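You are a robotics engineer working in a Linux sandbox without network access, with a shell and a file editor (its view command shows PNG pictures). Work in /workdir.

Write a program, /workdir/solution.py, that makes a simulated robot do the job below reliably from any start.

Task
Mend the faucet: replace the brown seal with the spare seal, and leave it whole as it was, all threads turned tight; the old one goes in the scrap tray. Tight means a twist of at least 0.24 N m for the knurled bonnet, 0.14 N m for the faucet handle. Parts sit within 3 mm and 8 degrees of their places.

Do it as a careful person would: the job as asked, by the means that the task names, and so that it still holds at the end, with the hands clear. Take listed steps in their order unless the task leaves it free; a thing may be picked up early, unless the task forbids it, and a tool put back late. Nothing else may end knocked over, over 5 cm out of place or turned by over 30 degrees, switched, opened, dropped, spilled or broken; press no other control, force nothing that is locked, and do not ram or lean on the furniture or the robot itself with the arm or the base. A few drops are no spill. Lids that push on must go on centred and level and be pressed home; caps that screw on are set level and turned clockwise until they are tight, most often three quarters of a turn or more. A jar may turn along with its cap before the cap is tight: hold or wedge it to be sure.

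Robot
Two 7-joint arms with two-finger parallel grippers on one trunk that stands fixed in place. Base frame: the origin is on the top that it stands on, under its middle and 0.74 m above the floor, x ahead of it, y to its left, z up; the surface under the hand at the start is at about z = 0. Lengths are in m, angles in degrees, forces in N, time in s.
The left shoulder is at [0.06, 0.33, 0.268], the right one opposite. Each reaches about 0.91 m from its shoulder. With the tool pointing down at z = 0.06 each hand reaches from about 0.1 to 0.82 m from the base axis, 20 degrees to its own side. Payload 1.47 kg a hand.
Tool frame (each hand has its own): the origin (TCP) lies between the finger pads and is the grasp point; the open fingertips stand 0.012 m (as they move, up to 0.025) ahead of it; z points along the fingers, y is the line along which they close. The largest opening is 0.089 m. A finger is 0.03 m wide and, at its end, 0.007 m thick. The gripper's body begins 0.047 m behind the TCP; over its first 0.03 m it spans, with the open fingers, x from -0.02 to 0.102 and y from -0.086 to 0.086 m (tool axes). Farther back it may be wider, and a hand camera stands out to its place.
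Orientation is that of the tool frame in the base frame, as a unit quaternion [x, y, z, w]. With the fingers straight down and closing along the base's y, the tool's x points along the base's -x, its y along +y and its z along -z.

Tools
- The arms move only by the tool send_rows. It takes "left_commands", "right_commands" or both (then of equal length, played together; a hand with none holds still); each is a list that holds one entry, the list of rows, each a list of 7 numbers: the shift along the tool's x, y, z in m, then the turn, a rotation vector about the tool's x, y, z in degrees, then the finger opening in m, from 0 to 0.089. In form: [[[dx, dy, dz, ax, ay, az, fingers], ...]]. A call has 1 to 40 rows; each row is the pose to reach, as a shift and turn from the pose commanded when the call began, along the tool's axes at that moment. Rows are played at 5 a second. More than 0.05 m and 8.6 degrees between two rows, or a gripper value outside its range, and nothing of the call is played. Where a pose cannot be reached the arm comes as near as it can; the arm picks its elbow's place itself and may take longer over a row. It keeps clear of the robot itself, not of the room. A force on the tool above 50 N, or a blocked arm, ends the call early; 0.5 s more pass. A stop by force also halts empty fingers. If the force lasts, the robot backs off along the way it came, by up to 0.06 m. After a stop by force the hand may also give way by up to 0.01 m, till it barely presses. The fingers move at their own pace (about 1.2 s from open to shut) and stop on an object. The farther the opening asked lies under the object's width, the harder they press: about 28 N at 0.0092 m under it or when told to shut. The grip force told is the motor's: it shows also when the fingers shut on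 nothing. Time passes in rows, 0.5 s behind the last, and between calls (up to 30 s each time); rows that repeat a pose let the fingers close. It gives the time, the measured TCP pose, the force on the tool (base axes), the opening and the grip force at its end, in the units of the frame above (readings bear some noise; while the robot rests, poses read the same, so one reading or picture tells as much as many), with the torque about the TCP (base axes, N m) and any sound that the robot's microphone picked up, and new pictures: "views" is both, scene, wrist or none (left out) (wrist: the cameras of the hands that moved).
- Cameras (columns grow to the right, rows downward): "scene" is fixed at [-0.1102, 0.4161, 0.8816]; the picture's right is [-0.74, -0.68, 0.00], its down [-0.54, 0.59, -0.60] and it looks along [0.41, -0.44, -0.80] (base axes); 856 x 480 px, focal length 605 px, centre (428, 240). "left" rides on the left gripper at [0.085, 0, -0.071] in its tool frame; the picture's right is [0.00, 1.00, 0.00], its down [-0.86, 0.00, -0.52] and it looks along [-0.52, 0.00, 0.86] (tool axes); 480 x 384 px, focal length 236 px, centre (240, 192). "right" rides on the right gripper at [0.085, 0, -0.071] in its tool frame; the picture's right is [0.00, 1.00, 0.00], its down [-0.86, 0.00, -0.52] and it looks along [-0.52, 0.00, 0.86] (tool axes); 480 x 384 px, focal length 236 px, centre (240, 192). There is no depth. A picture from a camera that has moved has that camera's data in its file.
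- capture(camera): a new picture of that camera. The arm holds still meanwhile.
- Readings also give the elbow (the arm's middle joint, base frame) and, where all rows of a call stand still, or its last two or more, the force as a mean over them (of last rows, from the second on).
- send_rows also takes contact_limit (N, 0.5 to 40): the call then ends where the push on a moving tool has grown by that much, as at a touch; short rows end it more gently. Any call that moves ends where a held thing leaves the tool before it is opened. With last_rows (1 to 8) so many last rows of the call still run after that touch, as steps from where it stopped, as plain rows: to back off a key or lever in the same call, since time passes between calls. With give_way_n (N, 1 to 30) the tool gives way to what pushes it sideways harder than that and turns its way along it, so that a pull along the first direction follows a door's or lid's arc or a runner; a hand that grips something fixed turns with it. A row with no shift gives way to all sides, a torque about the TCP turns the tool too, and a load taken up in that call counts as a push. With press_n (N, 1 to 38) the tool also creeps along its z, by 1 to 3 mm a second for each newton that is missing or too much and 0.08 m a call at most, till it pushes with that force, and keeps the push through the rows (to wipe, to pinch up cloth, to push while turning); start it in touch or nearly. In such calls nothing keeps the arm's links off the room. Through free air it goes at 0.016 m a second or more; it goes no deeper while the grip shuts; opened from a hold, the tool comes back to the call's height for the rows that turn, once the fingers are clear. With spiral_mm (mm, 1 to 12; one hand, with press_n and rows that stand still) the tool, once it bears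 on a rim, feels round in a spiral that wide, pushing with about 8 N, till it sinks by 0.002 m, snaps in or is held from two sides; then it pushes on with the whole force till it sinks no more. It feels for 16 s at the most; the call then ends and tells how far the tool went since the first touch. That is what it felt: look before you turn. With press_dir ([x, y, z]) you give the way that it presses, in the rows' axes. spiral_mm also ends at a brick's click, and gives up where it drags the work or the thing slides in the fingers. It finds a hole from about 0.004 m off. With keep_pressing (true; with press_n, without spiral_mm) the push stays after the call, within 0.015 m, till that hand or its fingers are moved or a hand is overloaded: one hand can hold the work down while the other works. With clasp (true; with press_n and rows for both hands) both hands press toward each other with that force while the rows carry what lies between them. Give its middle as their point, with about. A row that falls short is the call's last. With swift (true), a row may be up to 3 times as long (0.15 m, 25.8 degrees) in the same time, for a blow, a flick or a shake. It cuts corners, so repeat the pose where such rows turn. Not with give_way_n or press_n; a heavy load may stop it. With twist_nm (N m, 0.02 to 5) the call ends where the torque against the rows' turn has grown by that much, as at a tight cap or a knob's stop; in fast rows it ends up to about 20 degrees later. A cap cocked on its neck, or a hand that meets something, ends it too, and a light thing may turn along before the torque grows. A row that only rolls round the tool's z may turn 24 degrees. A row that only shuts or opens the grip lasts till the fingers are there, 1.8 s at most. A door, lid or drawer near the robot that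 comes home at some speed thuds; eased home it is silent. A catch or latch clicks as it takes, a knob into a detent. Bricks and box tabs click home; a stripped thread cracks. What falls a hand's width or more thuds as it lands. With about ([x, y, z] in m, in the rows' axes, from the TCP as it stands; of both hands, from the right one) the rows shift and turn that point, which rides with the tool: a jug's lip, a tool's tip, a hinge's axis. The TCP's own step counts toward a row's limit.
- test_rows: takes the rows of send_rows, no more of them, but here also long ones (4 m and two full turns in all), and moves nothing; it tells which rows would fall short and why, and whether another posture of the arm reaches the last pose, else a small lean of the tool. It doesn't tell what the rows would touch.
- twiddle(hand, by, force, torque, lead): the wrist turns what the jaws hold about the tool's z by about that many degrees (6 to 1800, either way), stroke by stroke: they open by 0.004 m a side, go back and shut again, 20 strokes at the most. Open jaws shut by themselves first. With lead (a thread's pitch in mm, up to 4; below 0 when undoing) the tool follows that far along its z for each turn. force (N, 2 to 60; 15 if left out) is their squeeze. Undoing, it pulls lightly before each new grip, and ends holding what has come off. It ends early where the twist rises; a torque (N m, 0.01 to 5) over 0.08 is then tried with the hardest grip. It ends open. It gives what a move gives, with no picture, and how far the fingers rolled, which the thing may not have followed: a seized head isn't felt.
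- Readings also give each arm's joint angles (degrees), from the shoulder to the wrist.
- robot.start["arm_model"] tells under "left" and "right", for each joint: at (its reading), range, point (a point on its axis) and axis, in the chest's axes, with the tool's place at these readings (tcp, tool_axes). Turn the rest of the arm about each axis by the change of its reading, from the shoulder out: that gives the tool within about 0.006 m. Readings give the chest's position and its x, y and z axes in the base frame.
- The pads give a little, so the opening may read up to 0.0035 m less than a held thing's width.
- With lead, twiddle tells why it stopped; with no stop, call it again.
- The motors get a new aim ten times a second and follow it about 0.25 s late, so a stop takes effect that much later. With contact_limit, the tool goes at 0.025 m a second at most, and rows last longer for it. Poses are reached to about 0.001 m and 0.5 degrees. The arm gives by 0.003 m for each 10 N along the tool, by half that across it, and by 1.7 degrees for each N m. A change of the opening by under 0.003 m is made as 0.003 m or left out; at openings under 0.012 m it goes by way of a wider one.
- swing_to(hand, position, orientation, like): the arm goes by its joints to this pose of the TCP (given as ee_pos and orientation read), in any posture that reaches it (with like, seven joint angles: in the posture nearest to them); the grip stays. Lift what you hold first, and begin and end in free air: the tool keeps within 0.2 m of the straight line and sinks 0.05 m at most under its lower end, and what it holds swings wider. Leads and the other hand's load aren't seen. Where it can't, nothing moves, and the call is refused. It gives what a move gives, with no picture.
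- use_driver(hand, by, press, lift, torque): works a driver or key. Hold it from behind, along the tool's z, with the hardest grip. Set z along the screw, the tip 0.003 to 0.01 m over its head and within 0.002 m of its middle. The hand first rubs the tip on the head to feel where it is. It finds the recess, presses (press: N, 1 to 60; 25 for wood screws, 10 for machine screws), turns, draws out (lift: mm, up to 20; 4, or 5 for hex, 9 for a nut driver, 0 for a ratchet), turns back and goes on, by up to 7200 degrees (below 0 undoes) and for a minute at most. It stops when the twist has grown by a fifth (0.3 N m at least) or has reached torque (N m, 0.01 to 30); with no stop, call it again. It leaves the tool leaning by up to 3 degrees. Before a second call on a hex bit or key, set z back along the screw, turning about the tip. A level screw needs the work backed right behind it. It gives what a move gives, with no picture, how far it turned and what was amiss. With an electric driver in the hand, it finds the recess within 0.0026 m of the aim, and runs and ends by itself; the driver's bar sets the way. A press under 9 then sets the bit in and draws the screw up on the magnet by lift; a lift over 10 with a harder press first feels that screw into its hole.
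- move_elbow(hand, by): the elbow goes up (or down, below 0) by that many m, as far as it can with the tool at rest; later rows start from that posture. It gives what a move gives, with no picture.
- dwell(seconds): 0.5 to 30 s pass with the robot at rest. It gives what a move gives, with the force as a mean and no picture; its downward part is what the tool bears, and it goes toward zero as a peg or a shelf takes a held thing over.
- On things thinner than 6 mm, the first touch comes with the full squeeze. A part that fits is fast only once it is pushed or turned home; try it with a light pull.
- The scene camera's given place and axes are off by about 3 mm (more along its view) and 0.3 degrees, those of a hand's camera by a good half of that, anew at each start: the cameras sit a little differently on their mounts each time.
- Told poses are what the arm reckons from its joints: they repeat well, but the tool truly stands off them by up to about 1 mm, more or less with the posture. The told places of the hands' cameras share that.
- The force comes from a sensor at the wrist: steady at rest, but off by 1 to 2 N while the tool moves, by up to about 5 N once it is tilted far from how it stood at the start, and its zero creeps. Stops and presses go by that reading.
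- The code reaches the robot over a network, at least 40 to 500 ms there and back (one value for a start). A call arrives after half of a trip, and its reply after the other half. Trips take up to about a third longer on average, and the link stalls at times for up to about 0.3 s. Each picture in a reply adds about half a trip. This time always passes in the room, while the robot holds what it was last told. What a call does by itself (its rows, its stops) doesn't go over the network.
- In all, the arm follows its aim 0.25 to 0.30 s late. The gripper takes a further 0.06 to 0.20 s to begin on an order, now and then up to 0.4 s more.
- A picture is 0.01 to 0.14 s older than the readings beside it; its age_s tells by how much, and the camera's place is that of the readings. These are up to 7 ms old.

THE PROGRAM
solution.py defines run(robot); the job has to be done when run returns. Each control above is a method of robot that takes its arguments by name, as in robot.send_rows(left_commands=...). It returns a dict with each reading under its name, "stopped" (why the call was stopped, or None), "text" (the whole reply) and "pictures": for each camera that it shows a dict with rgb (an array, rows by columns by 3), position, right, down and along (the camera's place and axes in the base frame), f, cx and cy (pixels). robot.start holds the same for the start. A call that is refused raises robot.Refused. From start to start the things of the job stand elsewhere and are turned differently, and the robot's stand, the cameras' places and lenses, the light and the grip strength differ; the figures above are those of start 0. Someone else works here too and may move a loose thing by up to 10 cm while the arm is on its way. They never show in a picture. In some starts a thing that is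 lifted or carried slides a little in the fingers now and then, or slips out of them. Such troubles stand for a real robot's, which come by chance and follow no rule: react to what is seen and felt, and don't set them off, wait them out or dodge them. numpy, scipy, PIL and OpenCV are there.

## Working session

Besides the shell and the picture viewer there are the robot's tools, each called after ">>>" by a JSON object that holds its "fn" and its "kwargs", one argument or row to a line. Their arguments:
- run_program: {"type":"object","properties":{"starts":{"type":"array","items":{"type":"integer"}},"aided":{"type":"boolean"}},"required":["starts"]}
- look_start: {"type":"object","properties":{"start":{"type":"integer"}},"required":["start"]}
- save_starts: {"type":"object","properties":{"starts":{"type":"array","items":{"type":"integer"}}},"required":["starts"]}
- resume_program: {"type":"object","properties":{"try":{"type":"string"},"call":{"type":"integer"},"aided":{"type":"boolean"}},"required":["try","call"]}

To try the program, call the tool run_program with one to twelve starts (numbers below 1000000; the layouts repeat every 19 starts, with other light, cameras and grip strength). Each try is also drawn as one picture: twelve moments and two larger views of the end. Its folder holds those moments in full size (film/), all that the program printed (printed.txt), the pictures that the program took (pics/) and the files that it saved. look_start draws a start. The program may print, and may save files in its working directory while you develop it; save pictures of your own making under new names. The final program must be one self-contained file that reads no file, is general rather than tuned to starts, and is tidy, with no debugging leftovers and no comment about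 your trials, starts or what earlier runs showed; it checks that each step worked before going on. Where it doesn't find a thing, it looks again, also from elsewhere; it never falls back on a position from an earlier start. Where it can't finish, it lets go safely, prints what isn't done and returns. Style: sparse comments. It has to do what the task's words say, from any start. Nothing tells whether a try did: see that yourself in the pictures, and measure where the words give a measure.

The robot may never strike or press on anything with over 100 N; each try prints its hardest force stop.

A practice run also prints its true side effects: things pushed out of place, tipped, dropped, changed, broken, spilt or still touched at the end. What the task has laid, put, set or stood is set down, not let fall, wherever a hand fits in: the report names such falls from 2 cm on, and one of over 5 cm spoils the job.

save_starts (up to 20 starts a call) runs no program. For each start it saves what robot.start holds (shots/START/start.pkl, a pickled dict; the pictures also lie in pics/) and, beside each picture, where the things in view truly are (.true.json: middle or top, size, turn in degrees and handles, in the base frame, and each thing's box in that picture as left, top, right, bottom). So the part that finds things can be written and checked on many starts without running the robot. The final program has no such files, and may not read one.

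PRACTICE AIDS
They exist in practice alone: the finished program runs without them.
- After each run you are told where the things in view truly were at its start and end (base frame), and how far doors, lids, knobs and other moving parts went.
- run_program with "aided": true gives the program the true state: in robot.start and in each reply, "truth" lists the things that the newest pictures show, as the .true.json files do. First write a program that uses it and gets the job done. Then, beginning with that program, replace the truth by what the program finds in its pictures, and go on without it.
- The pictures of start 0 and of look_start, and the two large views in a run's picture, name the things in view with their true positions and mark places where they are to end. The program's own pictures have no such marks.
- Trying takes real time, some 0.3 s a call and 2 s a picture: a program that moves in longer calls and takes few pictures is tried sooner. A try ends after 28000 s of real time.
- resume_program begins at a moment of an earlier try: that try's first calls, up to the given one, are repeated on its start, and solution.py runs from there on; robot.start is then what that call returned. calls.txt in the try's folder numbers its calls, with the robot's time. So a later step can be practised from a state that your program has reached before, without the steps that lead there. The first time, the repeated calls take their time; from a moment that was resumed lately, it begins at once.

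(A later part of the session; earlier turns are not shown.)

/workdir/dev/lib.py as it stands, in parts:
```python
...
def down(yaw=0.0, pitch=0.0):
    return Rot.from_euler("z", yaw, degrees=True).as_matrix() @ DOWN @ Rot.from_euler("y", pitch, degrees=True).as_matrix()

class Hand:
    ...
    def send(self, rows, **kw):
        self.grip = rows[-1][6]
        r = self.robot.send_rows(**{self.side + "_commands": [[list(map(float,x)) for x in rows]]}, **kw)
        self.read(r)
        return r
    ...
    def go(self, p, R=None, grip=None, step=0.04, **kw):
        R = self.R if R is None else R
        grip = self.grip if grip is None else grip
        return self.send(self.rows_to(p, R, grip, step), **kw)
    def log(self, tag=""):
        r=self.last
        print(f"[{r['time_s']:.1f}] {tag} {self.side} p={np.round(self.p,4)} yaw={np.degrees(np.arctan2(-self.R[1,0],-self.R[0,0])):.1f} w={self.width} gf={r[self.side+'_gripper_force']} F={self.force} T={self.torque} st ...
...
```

```bash
cd /workdir; cat dev/lib.py > solution.py; cat >> solution.py <<'E'

def T(r,n):
    for t in r.get("truth") or []:
        if n in t["name"]: return t
def run(robot):
    L = Hand(robot, "left"); R=Hand(robot,"right")
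    R.go([0.3,-0.4,0.35])
    r=L.go([0.3,0.3,0.2],grip=0.05,views="wrist")
    t=T(r,"spare"); p=np.array(t["centre"]); print("spare at",p,r["time_s"])
    r=L.go(p+[0,0,0.06],grip=0.036); t=T(r,"spare"); p2=np.array(t["centre"])
    if np.abs(p2-p).max()>0.002: print("MOVED",p2,r["time_s"]); p=p2; L.go(p+[0,0,0.06])
    L.go(p+[0,0,0.0215])
    r=L.send([[0,0,0,0,0,0,0.015]]*3); L.log("grip")
    last=None
    way=[p+[0,0,0.035],[0.33,0.38,0.05],[0.33,0.2,0.05],[0.33,0.38,0.05],[0.33,0.2,0.05],[0.33,0.2,0.15]]+[[0.33,0.38,0.15],[0.33,0.2,0.15]]*8
    for k,w in enumerate(way):
        r=L.go(w,down()); t=T(r,"spare")
        rel=np.r_[(np.array(t["centre"])-L.p)*1000,t["yaw"],t["tilt"]]
        if last is None or np.abs(rel-last).max()>1.6 or r["stopped"]:
            print(k,r["time_s"],np.round(rel),L.width,r["stopped"] and r["stopped"][:60]); last=rel
        if r["stopped"]:
            print(r["text"][-200:]); r=robot.dwell(seconds=3); print(T(r,"spare")); break
E
```

```text
(no output)
```

>>> {"fn": "run_program", "kwargs": {
  "starts": [0,19,38,57,76,95,114,133,152,171,190,209],
  "aided": true
}}

```text
start 0: the program ran to its end; ended at 51 s after 27 calls; force stops 0; side effects: bt seal is still touched; picture: runs/016_start0/film.png
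truly, at the start (base frame, m): spare seal middle [0.264, 0.3, 0.015], turned -166.0 degrees; knurled bonnet middle [0.27, 0.045, 0.08], turned -90.0 degrees; faucet handle middle [0.27, 0.045, 0.14], turned -90.0 degrees; scrap top [0.29, -0.255, 0.004], turned -90.0 degrees; faucet leaflet middle [0.512, 0.123, 0.133], turned -77.0 degrees; scrap tray middle [0.29, -0.255, 0.01], turned -90.0 degrees
truly, at the end (base frame, m): spare seal middle [0.33, 0.199, 0.127], turned -159.0 degrees; knurled bonnet middle [0.27, 0.045, 0.08], turned -90.0 degrees; faucet handle middle [0.27, 0.045, 0.14], turned -90.0 degrees; scrap top [0.29, -0.255, 0.004], turned -90.0 degrees; faucet leaflet middle [0.512, 0.123, 0.133], turned -77.0 degrees; scrap tray middle [0.29, -0.255, 0.01], turned -90.0 degrees
spare at [0.264 0.3   0.015] 4.9
[9.0] grip left p=[0.2646 0.3005 0.0369] yaw=-0.1 w=0.019 gf=9.5 F=[0.  0.  0.3] T=[0.01 0.01 0.  ] stop=
0 9.8 [  -1.    0.  -23. -164.    0.] 0.019 None
19 47.9 [  -1.    0.  -23. -159.    0.] 0.0187 None

start 19: the program ran to its end; ended at 54 s after 27 calls; force stops 0; side effects: bt seal is still touched; picture: runs/016_start19/film.png
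truly, at the start (base frame, m): spare seal middle [0.264, 0.3, 0.015], turned -166.0 degrees; knurled bonnet middle [0.27, 0.045, 0.08], turned -90.0 degrees; faucet handle middle [0.27, 0.045, 0.14], turned -90.0 degrees; scrap top [0.29, -0.255, 0.004], turned -90.0 degrees; faucet leaflet middle [0.512, 0.123, 0.133], turned -77.0 degrees; scrap tray middle [0.29, -0.255, 0.01], turned -90.0 degrees
truly, at the end (base frame, m): spare seal middle [0.33, 0.2, 0.129], turned -164.0 degrees; knurled bonnet middle [0.27, 0.045, 0.08], turned -90.0 degrees; faucet handle middle [0.27, 0.045, 0.14], turned -90.0 degrees; scrap top [0.29, -0.255, 0.004], turned -90.0 degrees; faucet leaflet middle [0.512, 0.123, 0.133], turned -77.0 degrees; scrap tray middle [0.29, -0.255, 0.01], turned -90.0 degrees
spare at [0.264 0.3   0.015] 4.6
[8.8] grip left p=[0.2642 0.3001 0.0364] yaw=-0.1 w=0.0189 gf=10.0 F=[-0.1 -0.6 -0.4] T=[ 0.09 -0.01  0.  ] stop=
0 9.7 [  -0.   -0.  -22. -165.    0.] 0.0189 None

start 38: the program ran to its end; ended at 56 s after 27 calls; force stops 0; side effects: bt seal is still touched; picture: runs/016_start38/film.png
truly, at the start (base frame, m): spare seal middle [0.264, 0.3, 0.015], turned -166.0 degrees; knurled bonnet middle [0.27, 0.045, 0.08], turned -90.0 degrees; faucet handle middle [0.27, 0.045, 0.14], turned -90.0 degrees; scrap top [0.29, -0.255, 0.004], turned -90.0 degrees; faucet leaflet middle [0.512, 0.123, 0.133], turned -77.0 degrees
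truly, at the end (base frame, m): spare seal middle [0.331, 0.2, 0.133], turned -158.0 degrees; knurled bonnet middle [0.27, 0.045, 0.08], turned -90.0 degrees; faucet handle middle [0.27, 0.045, 0.14], turned -90.0 degrees; scrap top [0.29, -0.255, 0.004], turned -90.0 degrees; faucet leaflet middle [0.512, 0.123, 0.133], turned -77.0 degrees; scrap tray middle [0.29, -0.255, 0.01], turned -90.0 degrees
spare at [0.264 0.3   0.015] 4.5
[9.7] grip left p=[0.2638 0.2999 0.0369] yaw=-0.1 w=0.0182 gf=11.2 F=[-0.4  0.2 -0.2] T=[-0.01 -0.05  0.01] stop=
0 10.7 [   0.   -0.  -23. -165.    0.] 0.0182 None
6 21.6 [   1.    0.  -22. -159.    0.] 0.0179 None
12 35.3 [   1.   -0.  -20. -158.    0.] 0.0176 None
14 40.4 [   0.   -0.  -17. -158.    0.] 0.0179 None

start 57: the program ran to its end; ended at 55 s after 27 calls; force stops 0; side effects: bt seal is still touched; picture: runs/016_start57/film.png
truly, at the start (base frame, m): spare seal middle [0.264, 0.3, 0.015], turned -166.0 degrees; knurled bonnet middle [0.27, 0.045, 0.08], turned -90.0 degrees; faucet handle middle [0.27, 0.045, 0.14], turned -90.0 degrees; scrap top [0.29, -0.255, 0.004], turned -90.0 degrees; faucet leaflet middle [0.512, 0.123, 0.133], turned -77.0 degrees; scrap tray middle [0.29, -0.255, 0.01], turned -90.0 degrees
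truly, at the end (base frame, m): spare seal middle [0.331, 0.201, 0.128], turned -164.0 degrees; knurled bonnet middle [0.27, 0.045, 0.08], turned -90.0 degrees; faucet handle middle [0.27, 0.045, 0.14], turned -90.0 degrees; scrap top [0.29, -0.255, 0.004], turned -90.0 degrees; faucet leaflet middle [0.512, 0.123, 0.133], turned -77.0 degrees; scrap tray middle [0.29, -0.255, 0.01], turned -90.0 degrees
spare at [0.264 0.3   0.015] 4.5
[9.1] grip left p=[0.2644 0.2999 0.0365] yaw=-0.0 w=0.0185 gf=14.9 F=[-0.2  0.3  0.4] T=[-0.04  0.    0.01] stop=
0 10.1 [   0.   -0.  -22. -165.    0.] 0.0185 None

start 76: the program ran to its end; ended at 36 s after 16 calls; force stops 0; side effects: none; picture: runs/016_start76/film.png
truly, at the start (base frame, m): spare seal middle [0.264, 0.3, 0.015], turned -166.0 degrees; knurled bonnet middle [0.27, 0.045, 0.08], turned -90.0 degrees; faucet handle middle [0.27, 0.045, 0.14], turned -90.0 degrees; scrap top [0.29, -0.255, 0.004], turned -90.0 degrees; faucet leaflet middle [0.512, 0.123, 0.133], turned -77.0 degrees
truly, at the end (base frame, m): spare seal middle [0.333, 0.284, 0.011], turned -43.0 degrees; knurled bonnet middle [0.27, 0.045, 0.08], turned -90.0 degrees; faucet handle middle [0.27, 0.045, 0.14], turned -90.0 degrees; scrap top [0.29, -0.255, 0.004], turned -90.0 degrees; faucet leaflet middle [0.512, 0.123, 0.133], turned -77.0 degrees; scrap tray middle [0.29, -0.255, 0.01], turned -90.0 degrees
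spare at [0.264 0.3   0.015] 5.2
[11.2] grip left p=[0.2636 0.2998 0.0366] yaw=-0.0 w=0.0185 gf=10.0 F=[0.  0.  0.5] T=[ 0.   -0.02  0.  ] stop=
0 12.4 [   1.    0.  -22. -165.    0.] 0.0185 None
3 19.1 [  -0.    0.  -22. -159.    0.] 0.018 None
8 30.4 [   1.    1.  -20. -158.    0.] 0.018 None
9 32.2 [   5.   53. -139.  -44.   90.] 0.0151 stopped in row 5 (left hand): the held thing left the tool; 
position: [-0.0001, -0.0, 0.2682]
chest axes: [[1.0, 0.0, 0.0], [0.0, 1.0, 0.0], [0.0, 0.0, 1.0]]
stopped in row 5 (left hand): the held thing left the tool; the commanded pose is now the measured one
{'name': 'spare seal', 'centre': [0.333, 0.284, 0.011], 'size': [0.023, 0.023, 0.009], 'yaw': -43.0, 'tilt': 90, 'foot_top_z': [-0.004, 0.026]}

start 95: the program ran to its end; ended at 62 s after 27 calls; force stops 0; side effects: bt seal is still touched; picture: runs/016_start95/film.png
truly, at the start (base frame, m): spare seal middle [0.264, 0.3, 0.015], turned -166.0 degrees; knurled bonnet middle [0.27, 0.045, 0.08], turned -90.0 degrees; faucet handle middle [0.27, 0.045, 0.14], turned -90.0 degrees; scrap top [0.29, -0.255, 0.004], turned -90.0 degrees; faucet leaflet middle [0.512, 0.123, 0.133], turned -77.0 degrees; scrap tray middle [0.29, -0.255, 0.01], turned -90.0 degrees
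truly, at the end (base frame, m): spare seal middle [0.33, 0.201, 0.131], turned -158.0 degrees; faucet handle middle [0.27, 0.045, 0.14], turned -90.0 degrees; scrap top [0.29, -0.255, 0.004], turned -90.0 degrees; faucet leaflet middle [0.512, 0.123, 0.133], turned -77.0 degrees; scrap tray middle [0.29, -0.255, 0.01], turned -90.0 degrees
spare at [0.264 0.3   0.015] 5.3
[9.8] grip left p=[0.2648 0.2998 0.0363] yaw=0.1 w=0.0185 gf=12.3 F=[-0.3  0.3  0.4] T=[-0.02 -0.03 -0.01] stop=
0 10.8 [  -1.   -0.  -22. -165.    0.] 0.0185 None
10 34.1 [  -1.   -1.  -22. -159.    0.] 0.0178 None
16 49.5 [  -0.   -1.  -20. -158.    0.] 0.0175 None

start 114: the program ran to its end; ended at 51 s after 27 calls; force stops 0; side effects: bt seal is still touched; picture: runs/016_start114/film.png
truly, at the start (base frame, m): spare seal middle [0.264, 0.3, 0.015], turned -166.0 degrees; knurled bonnet middle [0.27, 0.045, 0.08], turned -90.0 degrees; faucet handle middle [0.27, 0.045, 0.14], turned -90.0 degrees; scrap top [0.29, -0.255, 0.004], turned -90.0 degrees; faucet leaflet middle [0.512, 0.123, 0.133], turned -77.0 degrees; scrap tray middle [0.29, -0.255, 0.01], turned -90.0 degrees
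truly, at the end (base frame, m): spare seal middle [0.332, 0.199, 0.132], turned -158.0 degrees; knurled bonnet middle [0.27, 0.045, 0.08], turned -90.0 degrees; faucet handle middle [0.27, 0.045, 0.14], turned -90.0 degrees; scrap top [0.29, -0.255, 0.004], turned -90.0 degrees; faucet leaflet middle [0.512, 0.123, 0.133], turned -77.0 degrees; scrap tray middle [0.29, -0.255, 0.01], turned -90.0 degrees
spare at [0.264 0.3   0.015] 4.8
[9.1] grip left p=[0.264  0.3001 0.0365] yaw=-0.1 w=0.0184 gf=11.4 F=[ 0.  -0.3  0.4] T=[0.04 0.01 0.01] stop=
0 9.9 [   0.   -0.  -21. -165.    0.] 0.0184 None
7 21.3 [   1.   -0.  -22. -159.    0.] 0.0179 None
9 25.3 [   1.   -0.  -19. -158.    0.] 0.0179 None

start 133: the program ran to its end; ended at 52 s after 27 calls; force stops 0; side effects: bt seal is still touched; picture: runs/016_start133/film.png
truly, at the start (base frame, m): spare seal middle [0.264, 0.3, 0.015], turned -166.0 degrees; knurled bonnet middle [0.27, 0.045, 0.08], turned -90.0 degrees; faucet handle middle [0.27, 0.045, 0.14], turned -90.0 degrees; scrap top [0.29, -0.255, 0.004], turned -90.0 degrees; faucet leaflet middle [0.512, 0.123, 0.133], turned -77.0 degrees
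truly, at the end (base frame, m): spare seal middle [0.33, 0.2, 0.13], turned -158.0 degrees; knurled bonnet middle [0.27, 0.045, 0.08], turned -90.0 degrees; faucet handle middle [0.27, 0.045, 0.14], turned -90.0 degrees; scrap top [0.29, -0.255, 0.004], turned -90.0 degrees; faucet leaflet middle [0.512, 0.123, 0.133], turned -77.0 degrees; scrap tray middle [0.29, -0.255, 0.01], turned -90.0 degrees
spare at [0.264 0.3   0.015] 4.8
[9.2] grip left p=[0.2645 0.3001 0.037 ] yaw=0.1 w=0.0188 gf=9.8 F=[-0.1  0.1  0.4] T=[-0.01 -0.03  0.  ] stop=
0 9.9 [  -0.    1.  -23. -164.    0.] 0.0188 None
17 44.2 [  -0.    0.  -23. -159.    0.] 0.0185 None
18 46.6 [  -1.    1.  -20. -158.    0.] 0.0185 None

start 152: the program ran to its end; ended at 54 s after 27 calls; force stops 0; side effects: bt seal is still touched; picture: runs/016_start152/film.png
truly, at the start (base frame, m): spare seal middle [0.264, 0.3, 0.015], turned -166.0 degrees; knurled bonnet middle [0.27, 0.045, 0.08], turned -90.0 degrees; faucet handle middle [0.27, 0.045, 0.14], turned -90.0 degrees; scrap top [0.29, -0.255, 0.004], turned -90.0 degrees; faucet leaflet middle [0.512, 0.123, 0.133], turned -77.0 degrees; scrap tray middle [0.29, -0.255, 0.01], turned -90.0 degrees
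truly, at the end (base frame, m): spare seal middle [0.329, 0.197, 0.129], turned -164.0 degrees; knurled bonnet middle [0.27, 0.045, 0.08], turned -90.0 degrees; faucet handle middle [0.27, 0.045, 0.14], turned -90.0 degrees; scrap top [0.29, -0.255, 0.004], turned -90.0 degrees; faucet leaflet middle [0.512, 0.123, 0.133], turned -77.0 degrees; scrap tray middle [0.29, -0.255, 0.01], turned -90.0 degrees
spare at [0.264 0.3   0.015] 4.6
[8.7] grip left p=[0.2647 0.3001 0.0362] yaw=0.0 w=0.0192 gf=10.7 F=[ 0.  -0.1  0.6] T=[0.02 0.02 0.  ] stop=
0 9.5 [  -1.   -2.  -22. -164.    0.] 0.0192 None

start 171: the program ran to its end; ended at 54 s after 27 calls; force stops 0; side effects: bt seal is still touched; picture: runs/016_start171/film.png
truly, at the start (base frame, m): spare seal middle [0.264, 0.3, 0.015], turned -166.0 degrees; knurled bonnet middle [0.27, 0.045, 0.08], turned -90.0 degrees; faucet handle middle [0.27, 0.045, 0.14], turned -90.0 degrees; scrap top [0.29, -0.255, 0.004], turned -90.0 degrees; faucet leaflet middle [0.512, 0.123, 0.133], turned -77.0 degrees; scrap tray middle [0.29, -0.255, 0.01], turned -90.0 degrees
truly, at the end (base frame, m): spare seal middle [0.33, 0.202, 0.127], turned -164.0 degrees; knurled bonnet middle [0.27, 0.045, 0.08], turned -90.0 degrees; faucet handle middle [0.27, 0.045, 0.14], turned -90.0 degrees; scrap top [0.29, -0.255, 0.004], turned -90.0 degrees; faucet leaflet middle [0.512, 0.123, 0.133], turned -77.0 degrees; scrap tray middle [0.29, -0.255, 0.01], turned -90.0 degrees
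spare at [0.264 0.3   0.015] 4.4
[9.1] grip left p=[0.2643 0.3    0.0374] yaw=-0.1 w=0.0186 gf=12.6 F=[0.  0.2 0.2] T=[-0.01 -0.01 -0.01] stop=
0 9.9 [   1.    1.  -22. -165.    1.] 0.0186 None

start 190: the program ran to its end; ended at 56 s after 27 calls; force stops 0; side effects: bt seal is still touched; picture: runs/016_start190/film.png
truly, at the start (base frame, m): spare seal middle [0.264, 0.3, 0.015], turned -166.0 degrees; knurled bonnet middle [0.27, 0.045, 0.08], turned -90.0 degrees; faucet handle middle [0.27, 0.045, 0.14], turned -90.0 degrees; scrap top [0.29, -0.255, 0.004], turned -90.0 degrees; faucet leaflet middle [0.512, 0.123, 0.133], turned -77.0 degrees; scrap tray middle [0.29, -0.255, 0.01], turned -90.0 degrees
truly, at the end (base frame, m): spare seal middle [0.331, 0.201, 0.129], turned -159.0 degrees; knurled bonnet middle [0.27, 0.045, 0.08], turned -90.0 degrees; faucet handle middle [0.27, 0.045, 0.14], turned -90.0 degrees; scrap top [0.29, -0.255, 0.004], turned -90.0 degrees; faucet leaflet middle [0.512, 0.123, 0.133], turned -77.0 degrees; scrap tray middle [0.29, -0.255, 0.01], turned -90.0 degrees
spare at [0.264 0.3   0.015] 4.7
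[9.4] grip left p=[0.2634 0.2999 0.0365] yaw=0.2 w=0.018 gf=11.2 F=[ 0.  -0.1  0.3] T=[0.02 0.   0.01] stop=
0 10.2 [   1.   -0.  -22. -164.    0.] 0.018 None
7 24.6 [   1.   -0.  -21. -159.    0.] 0.0175 None

start 209: the program ran to its end; ended at 57 s after 27 calls; force stops 0; side effects: bt seal is still touched; picture: runs/016_start209/film.png
truly, at the start (base frame, m): spare seal middle [0.264, 0.3, 0.015], turned -166.0 degrees; knurled bonnet middle [0.27, 0.045, 0.08], turned -90.0 degrees; faucet handle middle [0.27, 0.045, 0.14], turned -90.0 degrees; scrap top [0.29, -0.255, 0.004], turned -90.0 degrees; faucet leaflet middle [0.512, 0.123, 0.133], turned -77.0 degrees; scrap tray middle [0.29, -0.255, 0.01], turned -90.0 degrees
truly, at the end (base frame, m): spare seal middle [0.329, 0.2, 0.128], turned -157.0 degrees; knurled bonnet middle [0.27, 0.045, 0.08], turned -90.0 degrees; faucet handle middle [0.27, 0.045, 0.14], turned -90.0 degrees; scrap top [0.29, -0.255, 0.004], turned -90.0 degrees; faucet leaflet middle [0.512, 0.123, 0.133], turned -77.0 degrees; scrap tray middle [0.29, -0.255, 0.01], turned -90.0 degrees
spare at [0.264 0.3   0.015] 5.3
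[10.5] grip left p=[0.2639 0.2998 0.0364] yaw=0.1 w=0.0185 gf=10.0 F=[0.2 0.1 0.3] T=[-0.02  0.01  0.  ] stop=
0 11.4 [   0.    0.  -22. -164.    0.] 0.0185 None
17 48.6 [   0.   -0.  -22. -157.    0.] 0.018 None
```

```bash
cd /workdir; cat dev/lib.py > solution.py; cat >> solution.py <<'E'

def run(robot):
    out=open("reach.txt","w")
    L = Hand(robot, "left"); R=Hand(robot,"right")
    R.go([0.25,-0.58,0.33]); L.go([0.3,0.1,0.25])
    def test(H,p,yaw,pitch):
        rows=[]
        for z,yw,pt in ((0.2,yaw/2,0),(0.2,yaw,pitch),(0.03,yaw,pitch)):
            q=np.array([*p,z]) if pt==pitch and yw==yaw else H.p
            if z==0.2 and yw==yaw: q=q*1.0
            d=H.R.T@(q-H.p); w=Rot.from_matrix(H.R.T@down(yw,pt)).as_rotvec(degrees=True)
            rows.append([*map(float,d),*map(float,w),0.04])
        return robot.test_rows(**{H.side+"_commands":[rows]})["text"]
    def table(H,yaws,pitches,tag):
        for p in [(0.11,0.23),(0.095,0.205),(0.182,0.254),(0.16,0.33)]:
            s=""
            for pitch in pitches:
                s+=f" | p{pitch}:"
                for yaw in yaws:
                    t=test(H,p,yaw,pitch)
                    if "short" not in t: s+=f" {yaw}"
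            print(H.side,tag,p,s,file=out)
    Y=(-150,-120,-90,-60,-30,0,30,60,90,120,150,175)
    table(L,Y,(0,-12,-25,12,25),"")
    R.go([0.3,-0.25,0.3])
    L.go([0.3,0.58,0.33]); R.go([0.3,-0.0,0.25]); print(L.joints,file=out)
    table(R,Y,(0,-12,-25,12,25),"A")
    L.go([0.0,0.7,0.35],down(60)); print(L.joints,L.p,file=out)
    table(R,Y,(0,-12,-25,12,25),"B")
    out.close()
E
```

```text
(no output)
```

>>> {"fn": "run_program", "kwargs": {
  "starts": [11],
  "aided": true
}}

```text
start 11: the program ran to its end; ended at 202 s after 726 calls; force stops 0; side effects: none; picture: runs/017_start11/film.png
truly, at the start (base frame, m): spare seal middle [0.11, 0.23, 0.005], turned -112.0 degrees; knurled bonnet middle [0.27, -0.005, 0.08], turned -90.0 degrees; faucet handle middle [0.27, -0.005, 0.14], turned -90.0 degrees; scrap top [0.29, -0.305, 0.004], turned -90.0 degrees; faucet leaflet middle [0.584, 0.099, 0.133], turned -75.0 degrees; scrap tray middle [0.29, -0.305, 0.01], turned -90.0 degrees
truly, at the end (base frame, m): spare seal middle [0.11, 0.23, 0.005], turned -112.0 degrees; knurled bonnet middle [0.27, -0.005, 0.08], turned -90.0 degrees; faucet handle middle [0.27, -0.005, 0.14], turned -90.0 degrees; scrap top [0.29, -0.305, 0.004], turned -90.0 degrees; faucet leaflet middle [0.584, 0.099, 0.133], turned -75.0 degrees; scrap tray middle [0.29, -0.305, 0.01], turned -90.0 degrees
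```

```bash
cd /workdir; cat $(find . -name reach.txt | head -1); find . -name reach.txt
```

```text
left  (0.11, 0.23)  | p0: | p-12: | p-25: 90 120 | p12: | p25:
left  (0.095, 0.205)  | p0: | p-12: 90 120 | p-25: 60 90 120 150 | p12: | p25: -120 -30
left  (0.182, 0.254)  | p0: | p-12: 90 120 150 175 | p-25: 90 120 150 175 | p12: -90 0 30 | p25: -90 -60 -30 0 30
left  (0.16, 0.33)  | p0: | p-12: | p-25: 175 | p12: | p25:
[55.3, -74.9, -46.8, 118.5, -52.2, 117.0, -170.7]
right A (0.11, 0.23)  | p0: | p-12: | p-25: | p12: | p25:
right A (0.095, 0.205)  | p0: | p-12: | p-25: 60 | p12: | p25: -120
right A (0.182, 0.254)  | p0: -90 | p-12: -150 | p-25: -150 | p12: -90 0 30 | p25: -90 -60 -30 0 30
right A (0.16, 0.33)  | p0: | p-12: | p-25: | p12: | p25:
[18.3, -82.4, -42.1, 108.8, -61.4, 130.9, -158.6] [3.000e-04 7.002e-01 3.500e-01]
right B (0.11, 0.23)  | p0: | p-12: | p-25: | p12: | p25:
right B (0.095, 0.205)  | p0: | p-12: | p-25: | p12: | p25:
right B (0.182, 0.254)  | p0: | p-12: -150 | p-25: -150 | p12: -90 30 | p25: -90 -60 -30 0 30
right B (0.16, 0.33)  | p0: | p-12: | p-25: | p12: | p25:
./runs/017_start11/reach.txt
```

```bash
cd /workdir; cat > dev/p1_hand.py <<'E'
def tool_axes(yaw, pitch=0.0):
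    """Fingers down, turned by yaw; a positive pitch raises the camera's side."""
    turn = Rotation.from_euler("z", yaw, degrees=True).as_matrix()
    lean = Rotation.from_euler("y", pitch, degrees=True).as_matrix()
    return turn @ np.diag([-1.0, 1.0, -1.0]) @ lean


def tip_reach(opening):
    """How far the fingertips stand ahead of the TCP."""
    return float(np.interp(opening, [0.0, 0.023, 0.035, 0.045, 0.06, 0.089],
                           [0.025, 0.0253, 0.0246, 0.0236, 0.0214, 0.0124]))


class Hand:
    """One arm. pos, yaw and pitch follow the commanded pose; at and axes are the measured one."""

    def __init__(self, robot, side):
        self.robot, self.side = robot, side
        model = robot.start["arm_model"][side]
        self.roll_sign = np.sign(model["axis"][6][2]) * -np.sign(model["tool_axes"][2][2])
        self.read(robot.start)
        self.opening = min(self.width, OPEN)
        self.adopt()

    def read(self, reply):
        side = self.side
        self.reply = reply
        self.at = np.array(reply[side + "_ee_pos"], float)
        self.axes = Rotation.from_quat(reply[side + "_orientation"]).as_matrix()
        self.width = reply[side + "_width"]
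        self.squeeze = reply[side + "_gripper_force"]
        self.force = np.array(reply[side + "_wrist_force"], float)
        self.twist = reply[side + "_ft_torque"][2]
        self.joints = reply[side + "_joint angles"]
        self.stopped = reply["stopped"] or ""
        self.picture = reply["pictures"].get(side)

    def adopt(self):
        """Takes the measured pose as the commanded one."""
        self.pos, self.frame = self.at.copy(), self.axes.copy()
        yaw = np.degrees(np.arctan2(-self.axes[0, 1], self.axes[1, 1]))
        wound = self.roll_sign * (self.joints[6] + 135)
        self.yaw = yaw + 360 * round((wound - yaw) / 360)
        self.pitch = np.degrees(np.arctan2(self.axes[2, 0], -self.axes[2, 2]))

    def row(self, pos, yaw, pitch, opening):
        turn = Rotation.from_matrix(self.frame.T @ tool_axes(yaw, pitch)).as_rotvec(degrees=True)
        angle, wanted = np.linalg.norm(turn), self.yaw - yaw
        if abs(wanted) > 90 and turn[2] * wanted < 0:
            turn *= (angle - 360) / angle
        return [float(v) for v in (*(self.frame.T @ (pos - self.pos)), *turn, opening)]

    def steps(self, way, step, turn):
        poses = [np.r_[self.pos, self.yaw, self.pitch]]
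        for pose in way:
            last, pose = poses[-1], np.r_[pose[0], pose[1], pose[2]]
            change = pose - last
            angle = np.hypot(change[3], change[4]) + 0.3
            count = int(np.ceil(max(np.linalg.norm(change[:3]) / step, angle / turn)))
            poses += [last + change * k / count for k in range(1, count + 1)]
        return poses[1:]

    def reaches(self, way):
        rows = [self.row(p[:3], p[3], p[4], self.opening) for p in self.steps(way, 0.25, 45)]
        try:
            return "short" not in self.robot.test_rows(**{self.side + "_commands": [rows]})["text"]
        except self.robot.Refused:
            return False

    def follow(self, way, opening=None, step=0.045, turn=8.0, look=False, **options):
        """Plays a way of (position, yaw, pitch) poses; False if the call was stopped."""
        if opening is not None:
            self.opening = opening
        poses = self.steps(way, step, turn)
        while poses:
            part, poses = poses[:40], poses[40:]
            rows = [self.row(p[:3], p[3], p[4], self.opening) for p in part]
            if look and not poses:
                options["views"] = "wrist"
            start = self.pos
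            self.read(self.robot.send_rows(**{self.side + "_commands": [rows]}, **options))
            end = part[-1]
            adaptive = "press_n" in options or "give_way_n" in options
            if self.stopped or adaptive or np.linalg.norm(self.at - end[:3]) > 0.012:
                along = end[:3] - start
                self.adopt()
                if "row's line" in self.stopped and len(way) == 1 and np.linalg.norm(along) > 1e-6:
                    self.pos = start + along * (along @ (self.at - start)) / (along @ along)
                if self.stopped or not adaptive:
                    return False
            else:
                self.pos, self.yaw, self.pitch = end[:3], end[3], end[4]
                self.frame = tool_axes(self.yaw, self.pitch)
        return True

    def go(self, pos=None, yaw=None, pitch=None, **options):
        pose = (self.pos if pos is None else np.asarray(pos, float),
                self.yaw if yaw is None else yaw, self.pitch if pitch is None else pitch)
        return self.follow([pose], **options)

    def rise(self, by, **options):
        return self.go(self.pos + by * UP, **options)

    def fingers(self, opening, look=False):
        self.opening = opening
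        rows = [[0.0] * 6 + [float(opening)]] * 3
        self.read(self.robot.send_rows(**{self.side + "_commands": [rows]}, views="wrist" if look else "none"))

    def look(self):
        self.picture = self.robot.capture(camera=self.side)["pictures"][self.side]
        return self.picture
E
cat > dev/p0_head.py <<'E'
import cv2
import numpy as np
from scipy.spatial.transform import Rotation

UP = np.array([0.0, 0.0, 1.0])
OPEN = 0.089


E
cat > dev/dbg.py <<'E'


LOG = open("log.txt", "w")
def log(*a):
    print(*a, file=LOG, flush=True)
def T(r, n):
    for t in r.get("truth") or []:
        if n in t["name"]: return t
def hl(H, tag="", *names):
    r = H.reply
    s = "".join(f" | {n} {t['centre']} y{t['yaw']:.0f} t{t['tilt']}" for n in names for t in [T(r, n)] if t)
    log(f"[{r['time_s']:.1f}] {tag} at={np.round(H.at*1000,1)} cmd={np.round((H.pos-H.at)*1000,1)} yaw={H.yaw:.1f} w={H.width*1000:.1f} g={H.squeeze} F={H.force} tw={H.twist} {H.stopped[:50]}{s}")
E
cat dev/p0_head.py dev/p1_hand.py dev/dbg.py > solution.py; cat >> solution.py <<'E'

def unscrew(H, axis, z, wide, name):
    H.go([*axis, z], 0, opening=wide); 
    for k in range(14):
        H.fingers(0.0); hl(H,"grip",name)
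        z0=H.at[2]
        if H.rise(0.008, step=0.003, contact_limit=4):
            hl(H,"OFF",name); return
        hl(H,"pull",name)
        H.go([*axis,z],step=0.004)
        z+=0.0008
        H.go([*axis,z],180,turn=22); hl(H,"turned",name)
        H.fingers(wide); H.go(yaw=0,turn=22)
def screw(H, axis, wide, name):
    z=H.pos[2]
    for k in range(14):
        H.fingers(wide); H.go([*axis,z],180,turn=22); H.fingers(0.0)
        ok=H.go([*axis,z-0.0023],0,turn=12,twist_nm=0.06); hl(H,"turned",name)
        z-=0.0008
        if not ok: break
    for k in range(16):
        H.go(yaw=H.yaw-3); hl(H,"tighten",name)
        if abs(H.twist)>0.4: break
def run(robot):
    L = Hand(robot, "left"); R=Hand(robot,"right")
    log(L.yaw,R.yaw,L.roll_sign,R.roll_sign)
    R.go([0.25,-0.58,0.33],0,0)
    L.go([0.272,0.047,0.25],0,0,opening=0.055,look=True)
    L.go([0.272,0.047,0.16]); hl(L,"pre"); L.fingers(0.0); hl(L,"y-centre")
    L.go(give_way_n=1); hl(L,"gave"); L.fingers(0.05); hl(L)
    L.go(yaw=90,turn=22); hl(L,"pre"); L.fingers(0.0); hl(L,"x-centre"); L.go(give_way_n=1); hl(L,"gave"); L.fingers(0.05); hl(L)
    ax=(0.27,0.045)
    L.go([*ax,0.16],0,turn=22); L.fingers(0.0)
    for k in range(8):
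        L.go(yaw=L.yaw+3); hl(L,"loosen","handle")
    L.fingers(0.045); L.go(yaw=0,turn=22)
    unscrew(L,ax,0.16,0.043,"handle")
    L.rise(0.025); hl(L,"up","handle"); 
    L.rise(-0.04,step=0.004,contact_limit=5); hl(L,"down","handle")
    screw(L,ax,0.043,"handle")
    L.fingers(0.045); hl(L,"end","handle")
E
```

```text
(no output)
```

>>> {"fn": "run_program", "kwargs": {
  "starts": [19],
  "aided": true
}}

```text
start 19: the program ran to its end; ended at 187 s after 100 calls; force stops 0; side effects: none; picture: runs/018_start19/film.png
truly, at the start (base frame, m): spare seal middle [0.264, 0.3, 0.015], turned -166.0 degrees; knurled bonnet middle [0.27, 0.045, 0.08], turned -90.0 degrees; faucet handle middle [0.27, 0.045, 0.14], turned -90.0 degrees; scrap top [0.29, -0.255, 0.004], turned -90.0 degrees; faucet leaflet middle [0.512, 0.123, 0.133], turned -77.0 degrees; scrap tray middle [0.29, -0.255, 0.01], turned -90.0 degrees
truly, at the end (base frame, m): spare seal middle [0.264, 0.3, 0.015], turned -166.0 degrees; knurled bonnet middle [0.27, 0.045, 0.08], turned -90.0 degrees; faucet handle middle [0.27, 0.045, 0.14], turned -65.0 degrees; scrap top [0.29, -0.255, 0.004], turned -90.0 degrees; faucet leaflet middle [0.512, 0.123, 0.133], turned -77.0 degrees; scrap tray middle [0.29, -0.255, 0.01], turned -90.0 degrees
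```

```bash
cd /workdir; cat runs/018_start19/log.txt | cut -c1-190
```

```text
-0.11470611204379476 -0.34331529187763904 1.0 -1.0
[6.2] pre at=[272.5  47.1 160.2] cmd=[-0.5 -0.1 -0.2] yaw=0.0 w=54.7 g=0.0 F=[ 0.  -0.3 -0.2] tw=0.0 
[8.2] y-centre at=[272.3  45.8 160. ] cmd=[-0.3  1.2  0. ] yaw=0.0 w=30.4 g=28.4 F=[ 0.1 -4.1 -0.4] tw=0.0 
[9.1] gave at=[272.3  45.7 160. ] cmd=[0. 0. 0.] yaw=-0.2 w=30.4 g=27.9 F=[-0.8 -3.  -0.3] tw=0.0 
[10.7]  at=[272.3  46.2 159.8] cmd=[ 0.  -0.5  0.2] yaw=-0.2 w=49.9 g=0.2 F=[-0.3 -0.1  0.3] tw=0.0 
[12.4] pre at=[272.1  46.2 160.1] cmd=[ 0.2 -0.5 -0.1] yaw=90.0 w=49.9 g=0.0 F=[-0.4 -0.2  0. ] tw=-0.01 
[14.4] x-centre at=[270.1  46.1 160.2] cmd=[ 2.2 -0.4 -0.2] yaw=90.0 w=30.4 g=27.7 F=[-4.8  0.5  1.7] tw=-0.01 
[15.3] gave at=[270.1  46.1 160.2] cmd=[0. 0. 0.] yaw=90.3 w=30.4 g=27.7 F=[-3.5 -1.5  0.3] tw=-0.02 
[17.1]  at=[271.1  45.9 159.9] cmd=[-1.   0.2  0.3] yaw=90.3 w=49.9 g=0.0 F=[-0.3 -0.2  0.3] tw=0.0 
[21.7] loosen at=[271.1  45.5 160.2] cmd=[-1.1 -0.5 -0.2] yaw=3.0 w=30.4 g=27.6 F=[0.  1.  0.1] tw=-0.25  | handle [0.27, 0.045, 0.14] y-87 t0
[22.6] loosen at=[271.1  45.5 160.2] cmd=[-1.1 -0.5 -0.2] yaw=6.0 w=30.4 g=28.2 F=[0.4 0.9 0.2] tw=-0.26  | handle [0.27, 0.045, 0.14] y-85 t0
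[23.4] loosen at=[271.1  45.7 159.9] cmd=[-1.1 -0.7  0.1] yaw=9.0 w=30.4 g=28.7 F=[0.5 0.3 0.2] tw=-0.21  | handle [0.27, 0.045, 0.14] y-81 t0
[24.3] loosen at=[271.1  45.7 159.9] cmd=[-1.1 -0.7  0.1] yaw=12.0 w=30.4 g=28.0 F=[-0.2  0.   0. ] tw=-0.19  | handle [0.27, 0.045, 0.14] y-78 t0
[25.2] loosen at=[271.1  45.8 159.9] cmd=[-1.1 -0.8  0.1] yaw=15.0 w=30.4 g=28.1 F=[-0.4  0.2  0.2] tw=-0.16  | handle [0.27, 0.045, 0.14] y-75 t0
[26.0] loosen at=[271.1  45.8 159.9] cmd=[-1.1 -0.8  0.1] yaw=18.0 w=30.4 g=27.8 F=[-0.2  0.2  0. ] tw=-0.13  | handle [0.27, 0.045, 0.14] y-72 t0
[27.0] loosen at=[271.1  45.8 159.9] cmd=[-1.1 -0.8  0.1] yaw=21.0 w=30.4 g=28.1 F=[0.1 3.4 1.5] tw=-0.11  | handle [0.27, 0.045, 0.14] y-69 t0
[27.8] loosen at=[271.1  45.9 160. ] cmd=[-1.1 -0.9  0. ] yaw=24.0 w=30.4 g=27.6 F=[-0.2  0.1  0.2] tw=-0.07  | handle [0.27, 0.045, 0.14] y-66 t0
[33.8] grip at=[270.6  45.5 160.1] cmd=[-0.6 -0.5 -0.1] yaw=0.0 w=30.4 g=27.7 F=[-0.2  1.5  0.4] tw=-0.01  | handle [0.27, 0.045, 0.14] y-66 t0
[34.9] pull at=[270.6  45.6 159.9] cmd=[-0.6 -0.6  0. ] yaw=0.1 w=30.4 g=27.5 F=[-1.   0.8 -0.1] tw=-0.01 stopped in row 2 (left hand): the force on the too | handle [0.27, 0.045, 0.14] y-66
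[38.2] turned at=[269.6  45.5 160.9] cmd=[ 0.4 -0.5 -0.1] yaw=180.0 w=30.4 g=27.7 F=[-3.4  0.7  1.3] tw=-0.03  | handle [0.27, 0.045, 0.14] y114 t0
[44.2] grip at=[270.9  45.5 160.7] cmd=[-0.9 -0.5  0.1] yaw=0.0 w=30.4 g=27.6 F=[-0.3 -0.2  0.3] tw=0.01  | handle [0.27, 0.045, 0.14] y114 t0
[45.2] pull at=[270.9  45.5 160.7] cmd=[-0.9 -0.5  0. ] yaw=-0.1 w=30.4 g=28.2 F=[-0.3 -0.1  0.3] tw=0.0 stopped in row 2 (left hand): the force on the too | handle [0.27, 0.045, 0.14] y114 
[48.5] turned at=[269.3  45.5 161.7] cmd=[ 0.7 -0.5 -0.1] yaw=180.0 w=30.4 g=27.7 F=[-5.1  2.7  2.5] tw=-0.03  | handle [0.27, 0.045, 0.141] y-66 t0
[54.7] grip at=[271.1  45.5 161.3] cmd=[-1.1 -0.5  0.3] yaw=0.0 w=30.4 g=28.4 F=[-0.3  0.   0.5] tw=0.0  | handle [0.27, 0.045, 0.141] y-65 t0
[55.7] pull at=[271.1  45.5 161.3] cmd=[-1.1 -0.5  0. ] yaw=0.1 w=30.4 g=27.8 F=[-0.1 -0.2 -0.1] tw=0.0 stopped in row 2 (left hand): the force on the too | handle [0.27, 0.045, 0.141] y-65 
[59.0] turned at=[269.3  45.5 162.2] cmd=[ 0.7 -0.5  0.2] yaw=180.0 w=30.4 g=28.1 F=[-5.4  2.8  2.6] tw=-0.03  | handle [0.27, 0.045, 0.142] y114 t0
[65.5] grip at=[270.9  45.6 162.8] cmd=[-0.9 -0.6 -0.4] yaw=0.0 w=30.4 g=28.1 F=[0.  0.7 0.4] tw=-0.01  | handle [0.27, 0.045, 0.142] y115 t0
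[66.5] pull at=[270.9  45.6 162.8] cmd=[-0.9 -0.6  0. ] yaw=-0.3 w=30.4 g=27.8 F=[ 0.  -0.2 -0.2] tw=0.0 stopped in row 2 (left hand): the force on the too | handle [0.27, 0.045, 0.142] y115
[69.9] turned at=[269.2  45.5 163.8] cmd=[ 0.8 -0.5 -0.6] yaw=180.0 w=30.4 g=27.4 F=[-5.3  2.6  2.6] tw=-0.03  | handle [0.27, 0.045, 0.143] y-65 t0
[76.5] grip at=[270.9  45.6 163.1] cmd=[-0.9 -0.6  0.1] yaw=0.0 w=30.4 g=28.1 F=[-0.3  0.4  0. ] tw=-0.01  | handle [0.27, 0.045, 0.143] y-65 t0
[77.5] pull at=[270.9  45.6 163.1] cmd=[-0.9 -0.6  0. ] yaw=0.1 w=30.4 g=27.5 F=[ 0.  -0.2  0. ] tw=-0.01 stopped in row 2 (left hand): the force on the too | handle [0.27, 0.045, 0.143] y-6
[80.9] turned at=[269.6  45.5 163.8] cmd=[ 0.4 -0.5  0.2] yaw=180.0 w=30.4 g=28.0 F=[-5.5  2.8  2.9] tw=-0.03  | handle [0.27, 0.045, 0.143] y116 t0
[87.3] grip at=[270.8  45.6 163.8] cmd=[-0.8 -0.6  0.2] yaw=0.0 w=30.4 g=27.8 F=[-0.1  0.4  0.3] tw=-0.01  | handle [0.27, 0.045, 0.143] y116 t0
[88.3] pull at=[270.8  45.6 163.8] cmd=[-0.8 -0.6  0. ] yaw=0.0 w=30.4 g=28.0 F=[-0.1 -0.2  0. ] tw=-0.01 stopped in row 2 (left hand): the force on the too | handle [0.27, 0.045, 0.143] y11
[91.7] turned at=[270.6  45.4 164.7] cmd=[-0.6 -0.4  0.1] yaw=180.0 w=30.4 g=27.4 F=[-1.6  0.3  0.4] tw=-0.01  | handle [0.271, 0.045, 0.144] y-64 t1
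[97.4] grip at=[270.8  45.3 164.4] cmd=[-0.8 -0.3  0.4] yaw=0.0 w=30.4 g=28.1 F=[-0.3  0.   0.5] tw=-0.01  | handle [0.27, 0.045, 0.144] y-64 t0
[98.7] OFF at=[270.8  45.7 172.8] cmd=[-0.8 -0.7 -0. ] yaw=0.0 w=30.4 g=28.1 F=[-0.3 -0.1 -0.8] tw=-0.01  | handle [0.27, 0.045, 0.152] y-64 t0
[99.5] up at=[270.8  45.7 197.9] cmd=[-0.8 -0.7 -0.1] yaw=0.0 w=30.4 g=27.9 F=[-0.2 -0.2 -0.8] tw=-0.01  | handle [0.27, 0.045, 0.178] y-64 t0
[102.3] down at=[271.1  45.4 164.6] cmd=[-1.1 -0.4  0. ] yaw=-0.1 w=30.4 g=28.1 F=[-0.6 -0.1  0.4] tw=-0.02 stopped in row 11 (left hand): the force on the to | handle [0.27, 0.045, 0.144] y
[114.6] turned at=[269.5  45.5 163.6] cmd=[ 0.5 -0.5 -1.3] yaw=0.0 w=30.4 g=28.4 F=[-6.6  1.2  3.4] tw=0.03  | handle [0.27, 0.045, 0.143] y116 t0
[126.4] turned at=[269.   45.6 163.3] cmd=[ 1.  -0.6 -1.8] yaw=0.0 w=30.4 g=28.0 F=[-8.2  2.1  6.3] tw=0.02  | handle [0.27, 0.045, 0.143] y-64 t0
[138.8] turned at=[268.8  45.7 162.5] cmd=[ 1.2 -0.7 -1.8] yaw=0.0 w=30.4 g=27.6 F=[-7.8  2.3  6.4] tw=0.02  | handle [0.27, 0.045, 0.142] y115 t0
[151.0] turned at=[268.8  45.6 161. ] cmd=[ 1.2 -0.6 -1.1] yaw=0.0 w=30.4 g=27.2 F=[-6.8  1.5  3.7] tw=0.02  | handle [0.27, 0.045, 0.141] y-66 t0
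[163.2] turned at=[269.5  45.5 160.8] cmd=[ 0.5 -0.5 -1.7] yaw=0.0 w=30.4 g=27.6 F=[-4.5  3.5  6.2] tw=0.01  | handle [0.27, 0.045, 0.14] y114 t0
[175.1] turned at=[269.6  45.2 160.2] cmd=[0. 0. 0.] yaw=23.7 w=30.4 g=27.7 F=[-0.8 -0.2  0.4] tw=-0.1 stopped in row 16 (left hand): the torque grew by  | handle [0.27, 0.045, 0.14] y-43 t0
[176.0] tighten at=[269.6  45.3 160.2] cmd=[ 0.  -0.1  0. ] yaw=20.7 w=30.4 g=27.9 F=[-0.2 -0.2  0. ] tw=0.1  | handle [0.27, 0.045, 0.14] y-46 t0
[176.8] tighten at=[269.6  45.3 160.1] cmd=[ 0.  -0.1  0.1] yaw=17.7 w=30.4 g=27.8 F=[ 0.  -0.3  0.4] tw=0.13  | handle [0.27, 0.045, 0.14] y-49 t0
[177.7] tighten at=[269.6  45.3 160.1] cmd=[ 0.  -0.1  0.1] yaw=14.7 w=30.4 g=28.4 F=[-0.5  0.3 -0.2] tw=0.16  | handle [0.27, 0.045, 0.14] y-52 t0
[178.6] tighten at=[269.6  45.3 160.1] cmd=[ 0.  -0.1  0.1] yaw=11.7 w=30.4 g=28.1 F=[-0.1 -0.1  0.1] tw=0.18  | handle [0.27, 0.045, 0.14] y-55 t0
[179.4] tighten at=[269.6  45.4 160.1] cmd=[ 0.  -0.2  0.1] yaw=8.7 w=30.4 g=28.0 F=[-0.5  0.1  0.1] tw=0.23  | handle [0.27, 0.045, 0.14] y-57 t0
[180.3] tighten at=[269.6  45.4 160.1] cmd=[ 0.  -0.2  0.1] yaw=5.7 w=30.4 g=27.9 F=[ 0.   0.1 -0.3] tw=0.22  | handle [0.27, 0.045, 0.14] y-60 t0
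[181.1] tighten at=[269.6  45.4 160.1] cmd=[ 0.  -0.2  0.1] yaw=2.7 w=30.4 g=27.2 F=[ 0.   0.1 -0.1] tw=0.22  | handle [0.27, 0.045, 0.14] y-64 t0
[182.0] tighten at=[269.7  45.5 160.1] cmd=[-0.1 -0.3  0.1] yaw=-0.3 w=30.4 g=28.0 F=[-0.2  0.1 -0.1] tw=0.38  | handle [0.27, 0.045, 0.14] y-65 t0
[182.8] tighten at=[269.8  45.5 160. ] cmd=[-0.2 -0.3  0.2] yaw=-3.3 w=30.1 g=28.0 F=[ 0.2 -0.4 -0.4] tw=0.31  | handle [0.27, 0.045, 0.14] y-65 t0
[183.7] tighten at=[269.9  45.5 160. ] cmd=[-0.3 -0.3  0.2] yaw=-6.3 w=30.1 g=27.4 F=[-0.1 -0.1 -0.2] tw=0.27  | handle [0.27, 0.045, 0.14] y-65 t0
[184.5] tighten at=[270.   45.5 159.9] cmd=[-0.4 -0.3  0.3] yaw=-9.3 w=29.4 g=28.2 F=[-0.3 -0.6 -0.2] tw=0.37  | handle [0.27, 0.045, 0.14] y-65 t0
[185.4] tighten at=[270.1  45.5 159.8] cmd=[-0.5 -0.3  0.4] yaw=-12.3 w=30.1 g=27.9 F=[-0.4 -0.3 -0.6] tw=0.49  | handle [0.27, 0.045, 0.14] y-65 t0
[187.2] end at=[270.1  45.5 159.8] cmd=[-0.5 -0.3  0.4] yaw=-12.3 w=44.5 g=0.0 F=[-0.2  0.4 -0.4] tw=-0.02  | handle [0.27, 0.045, 0.14] y-65 t0
```

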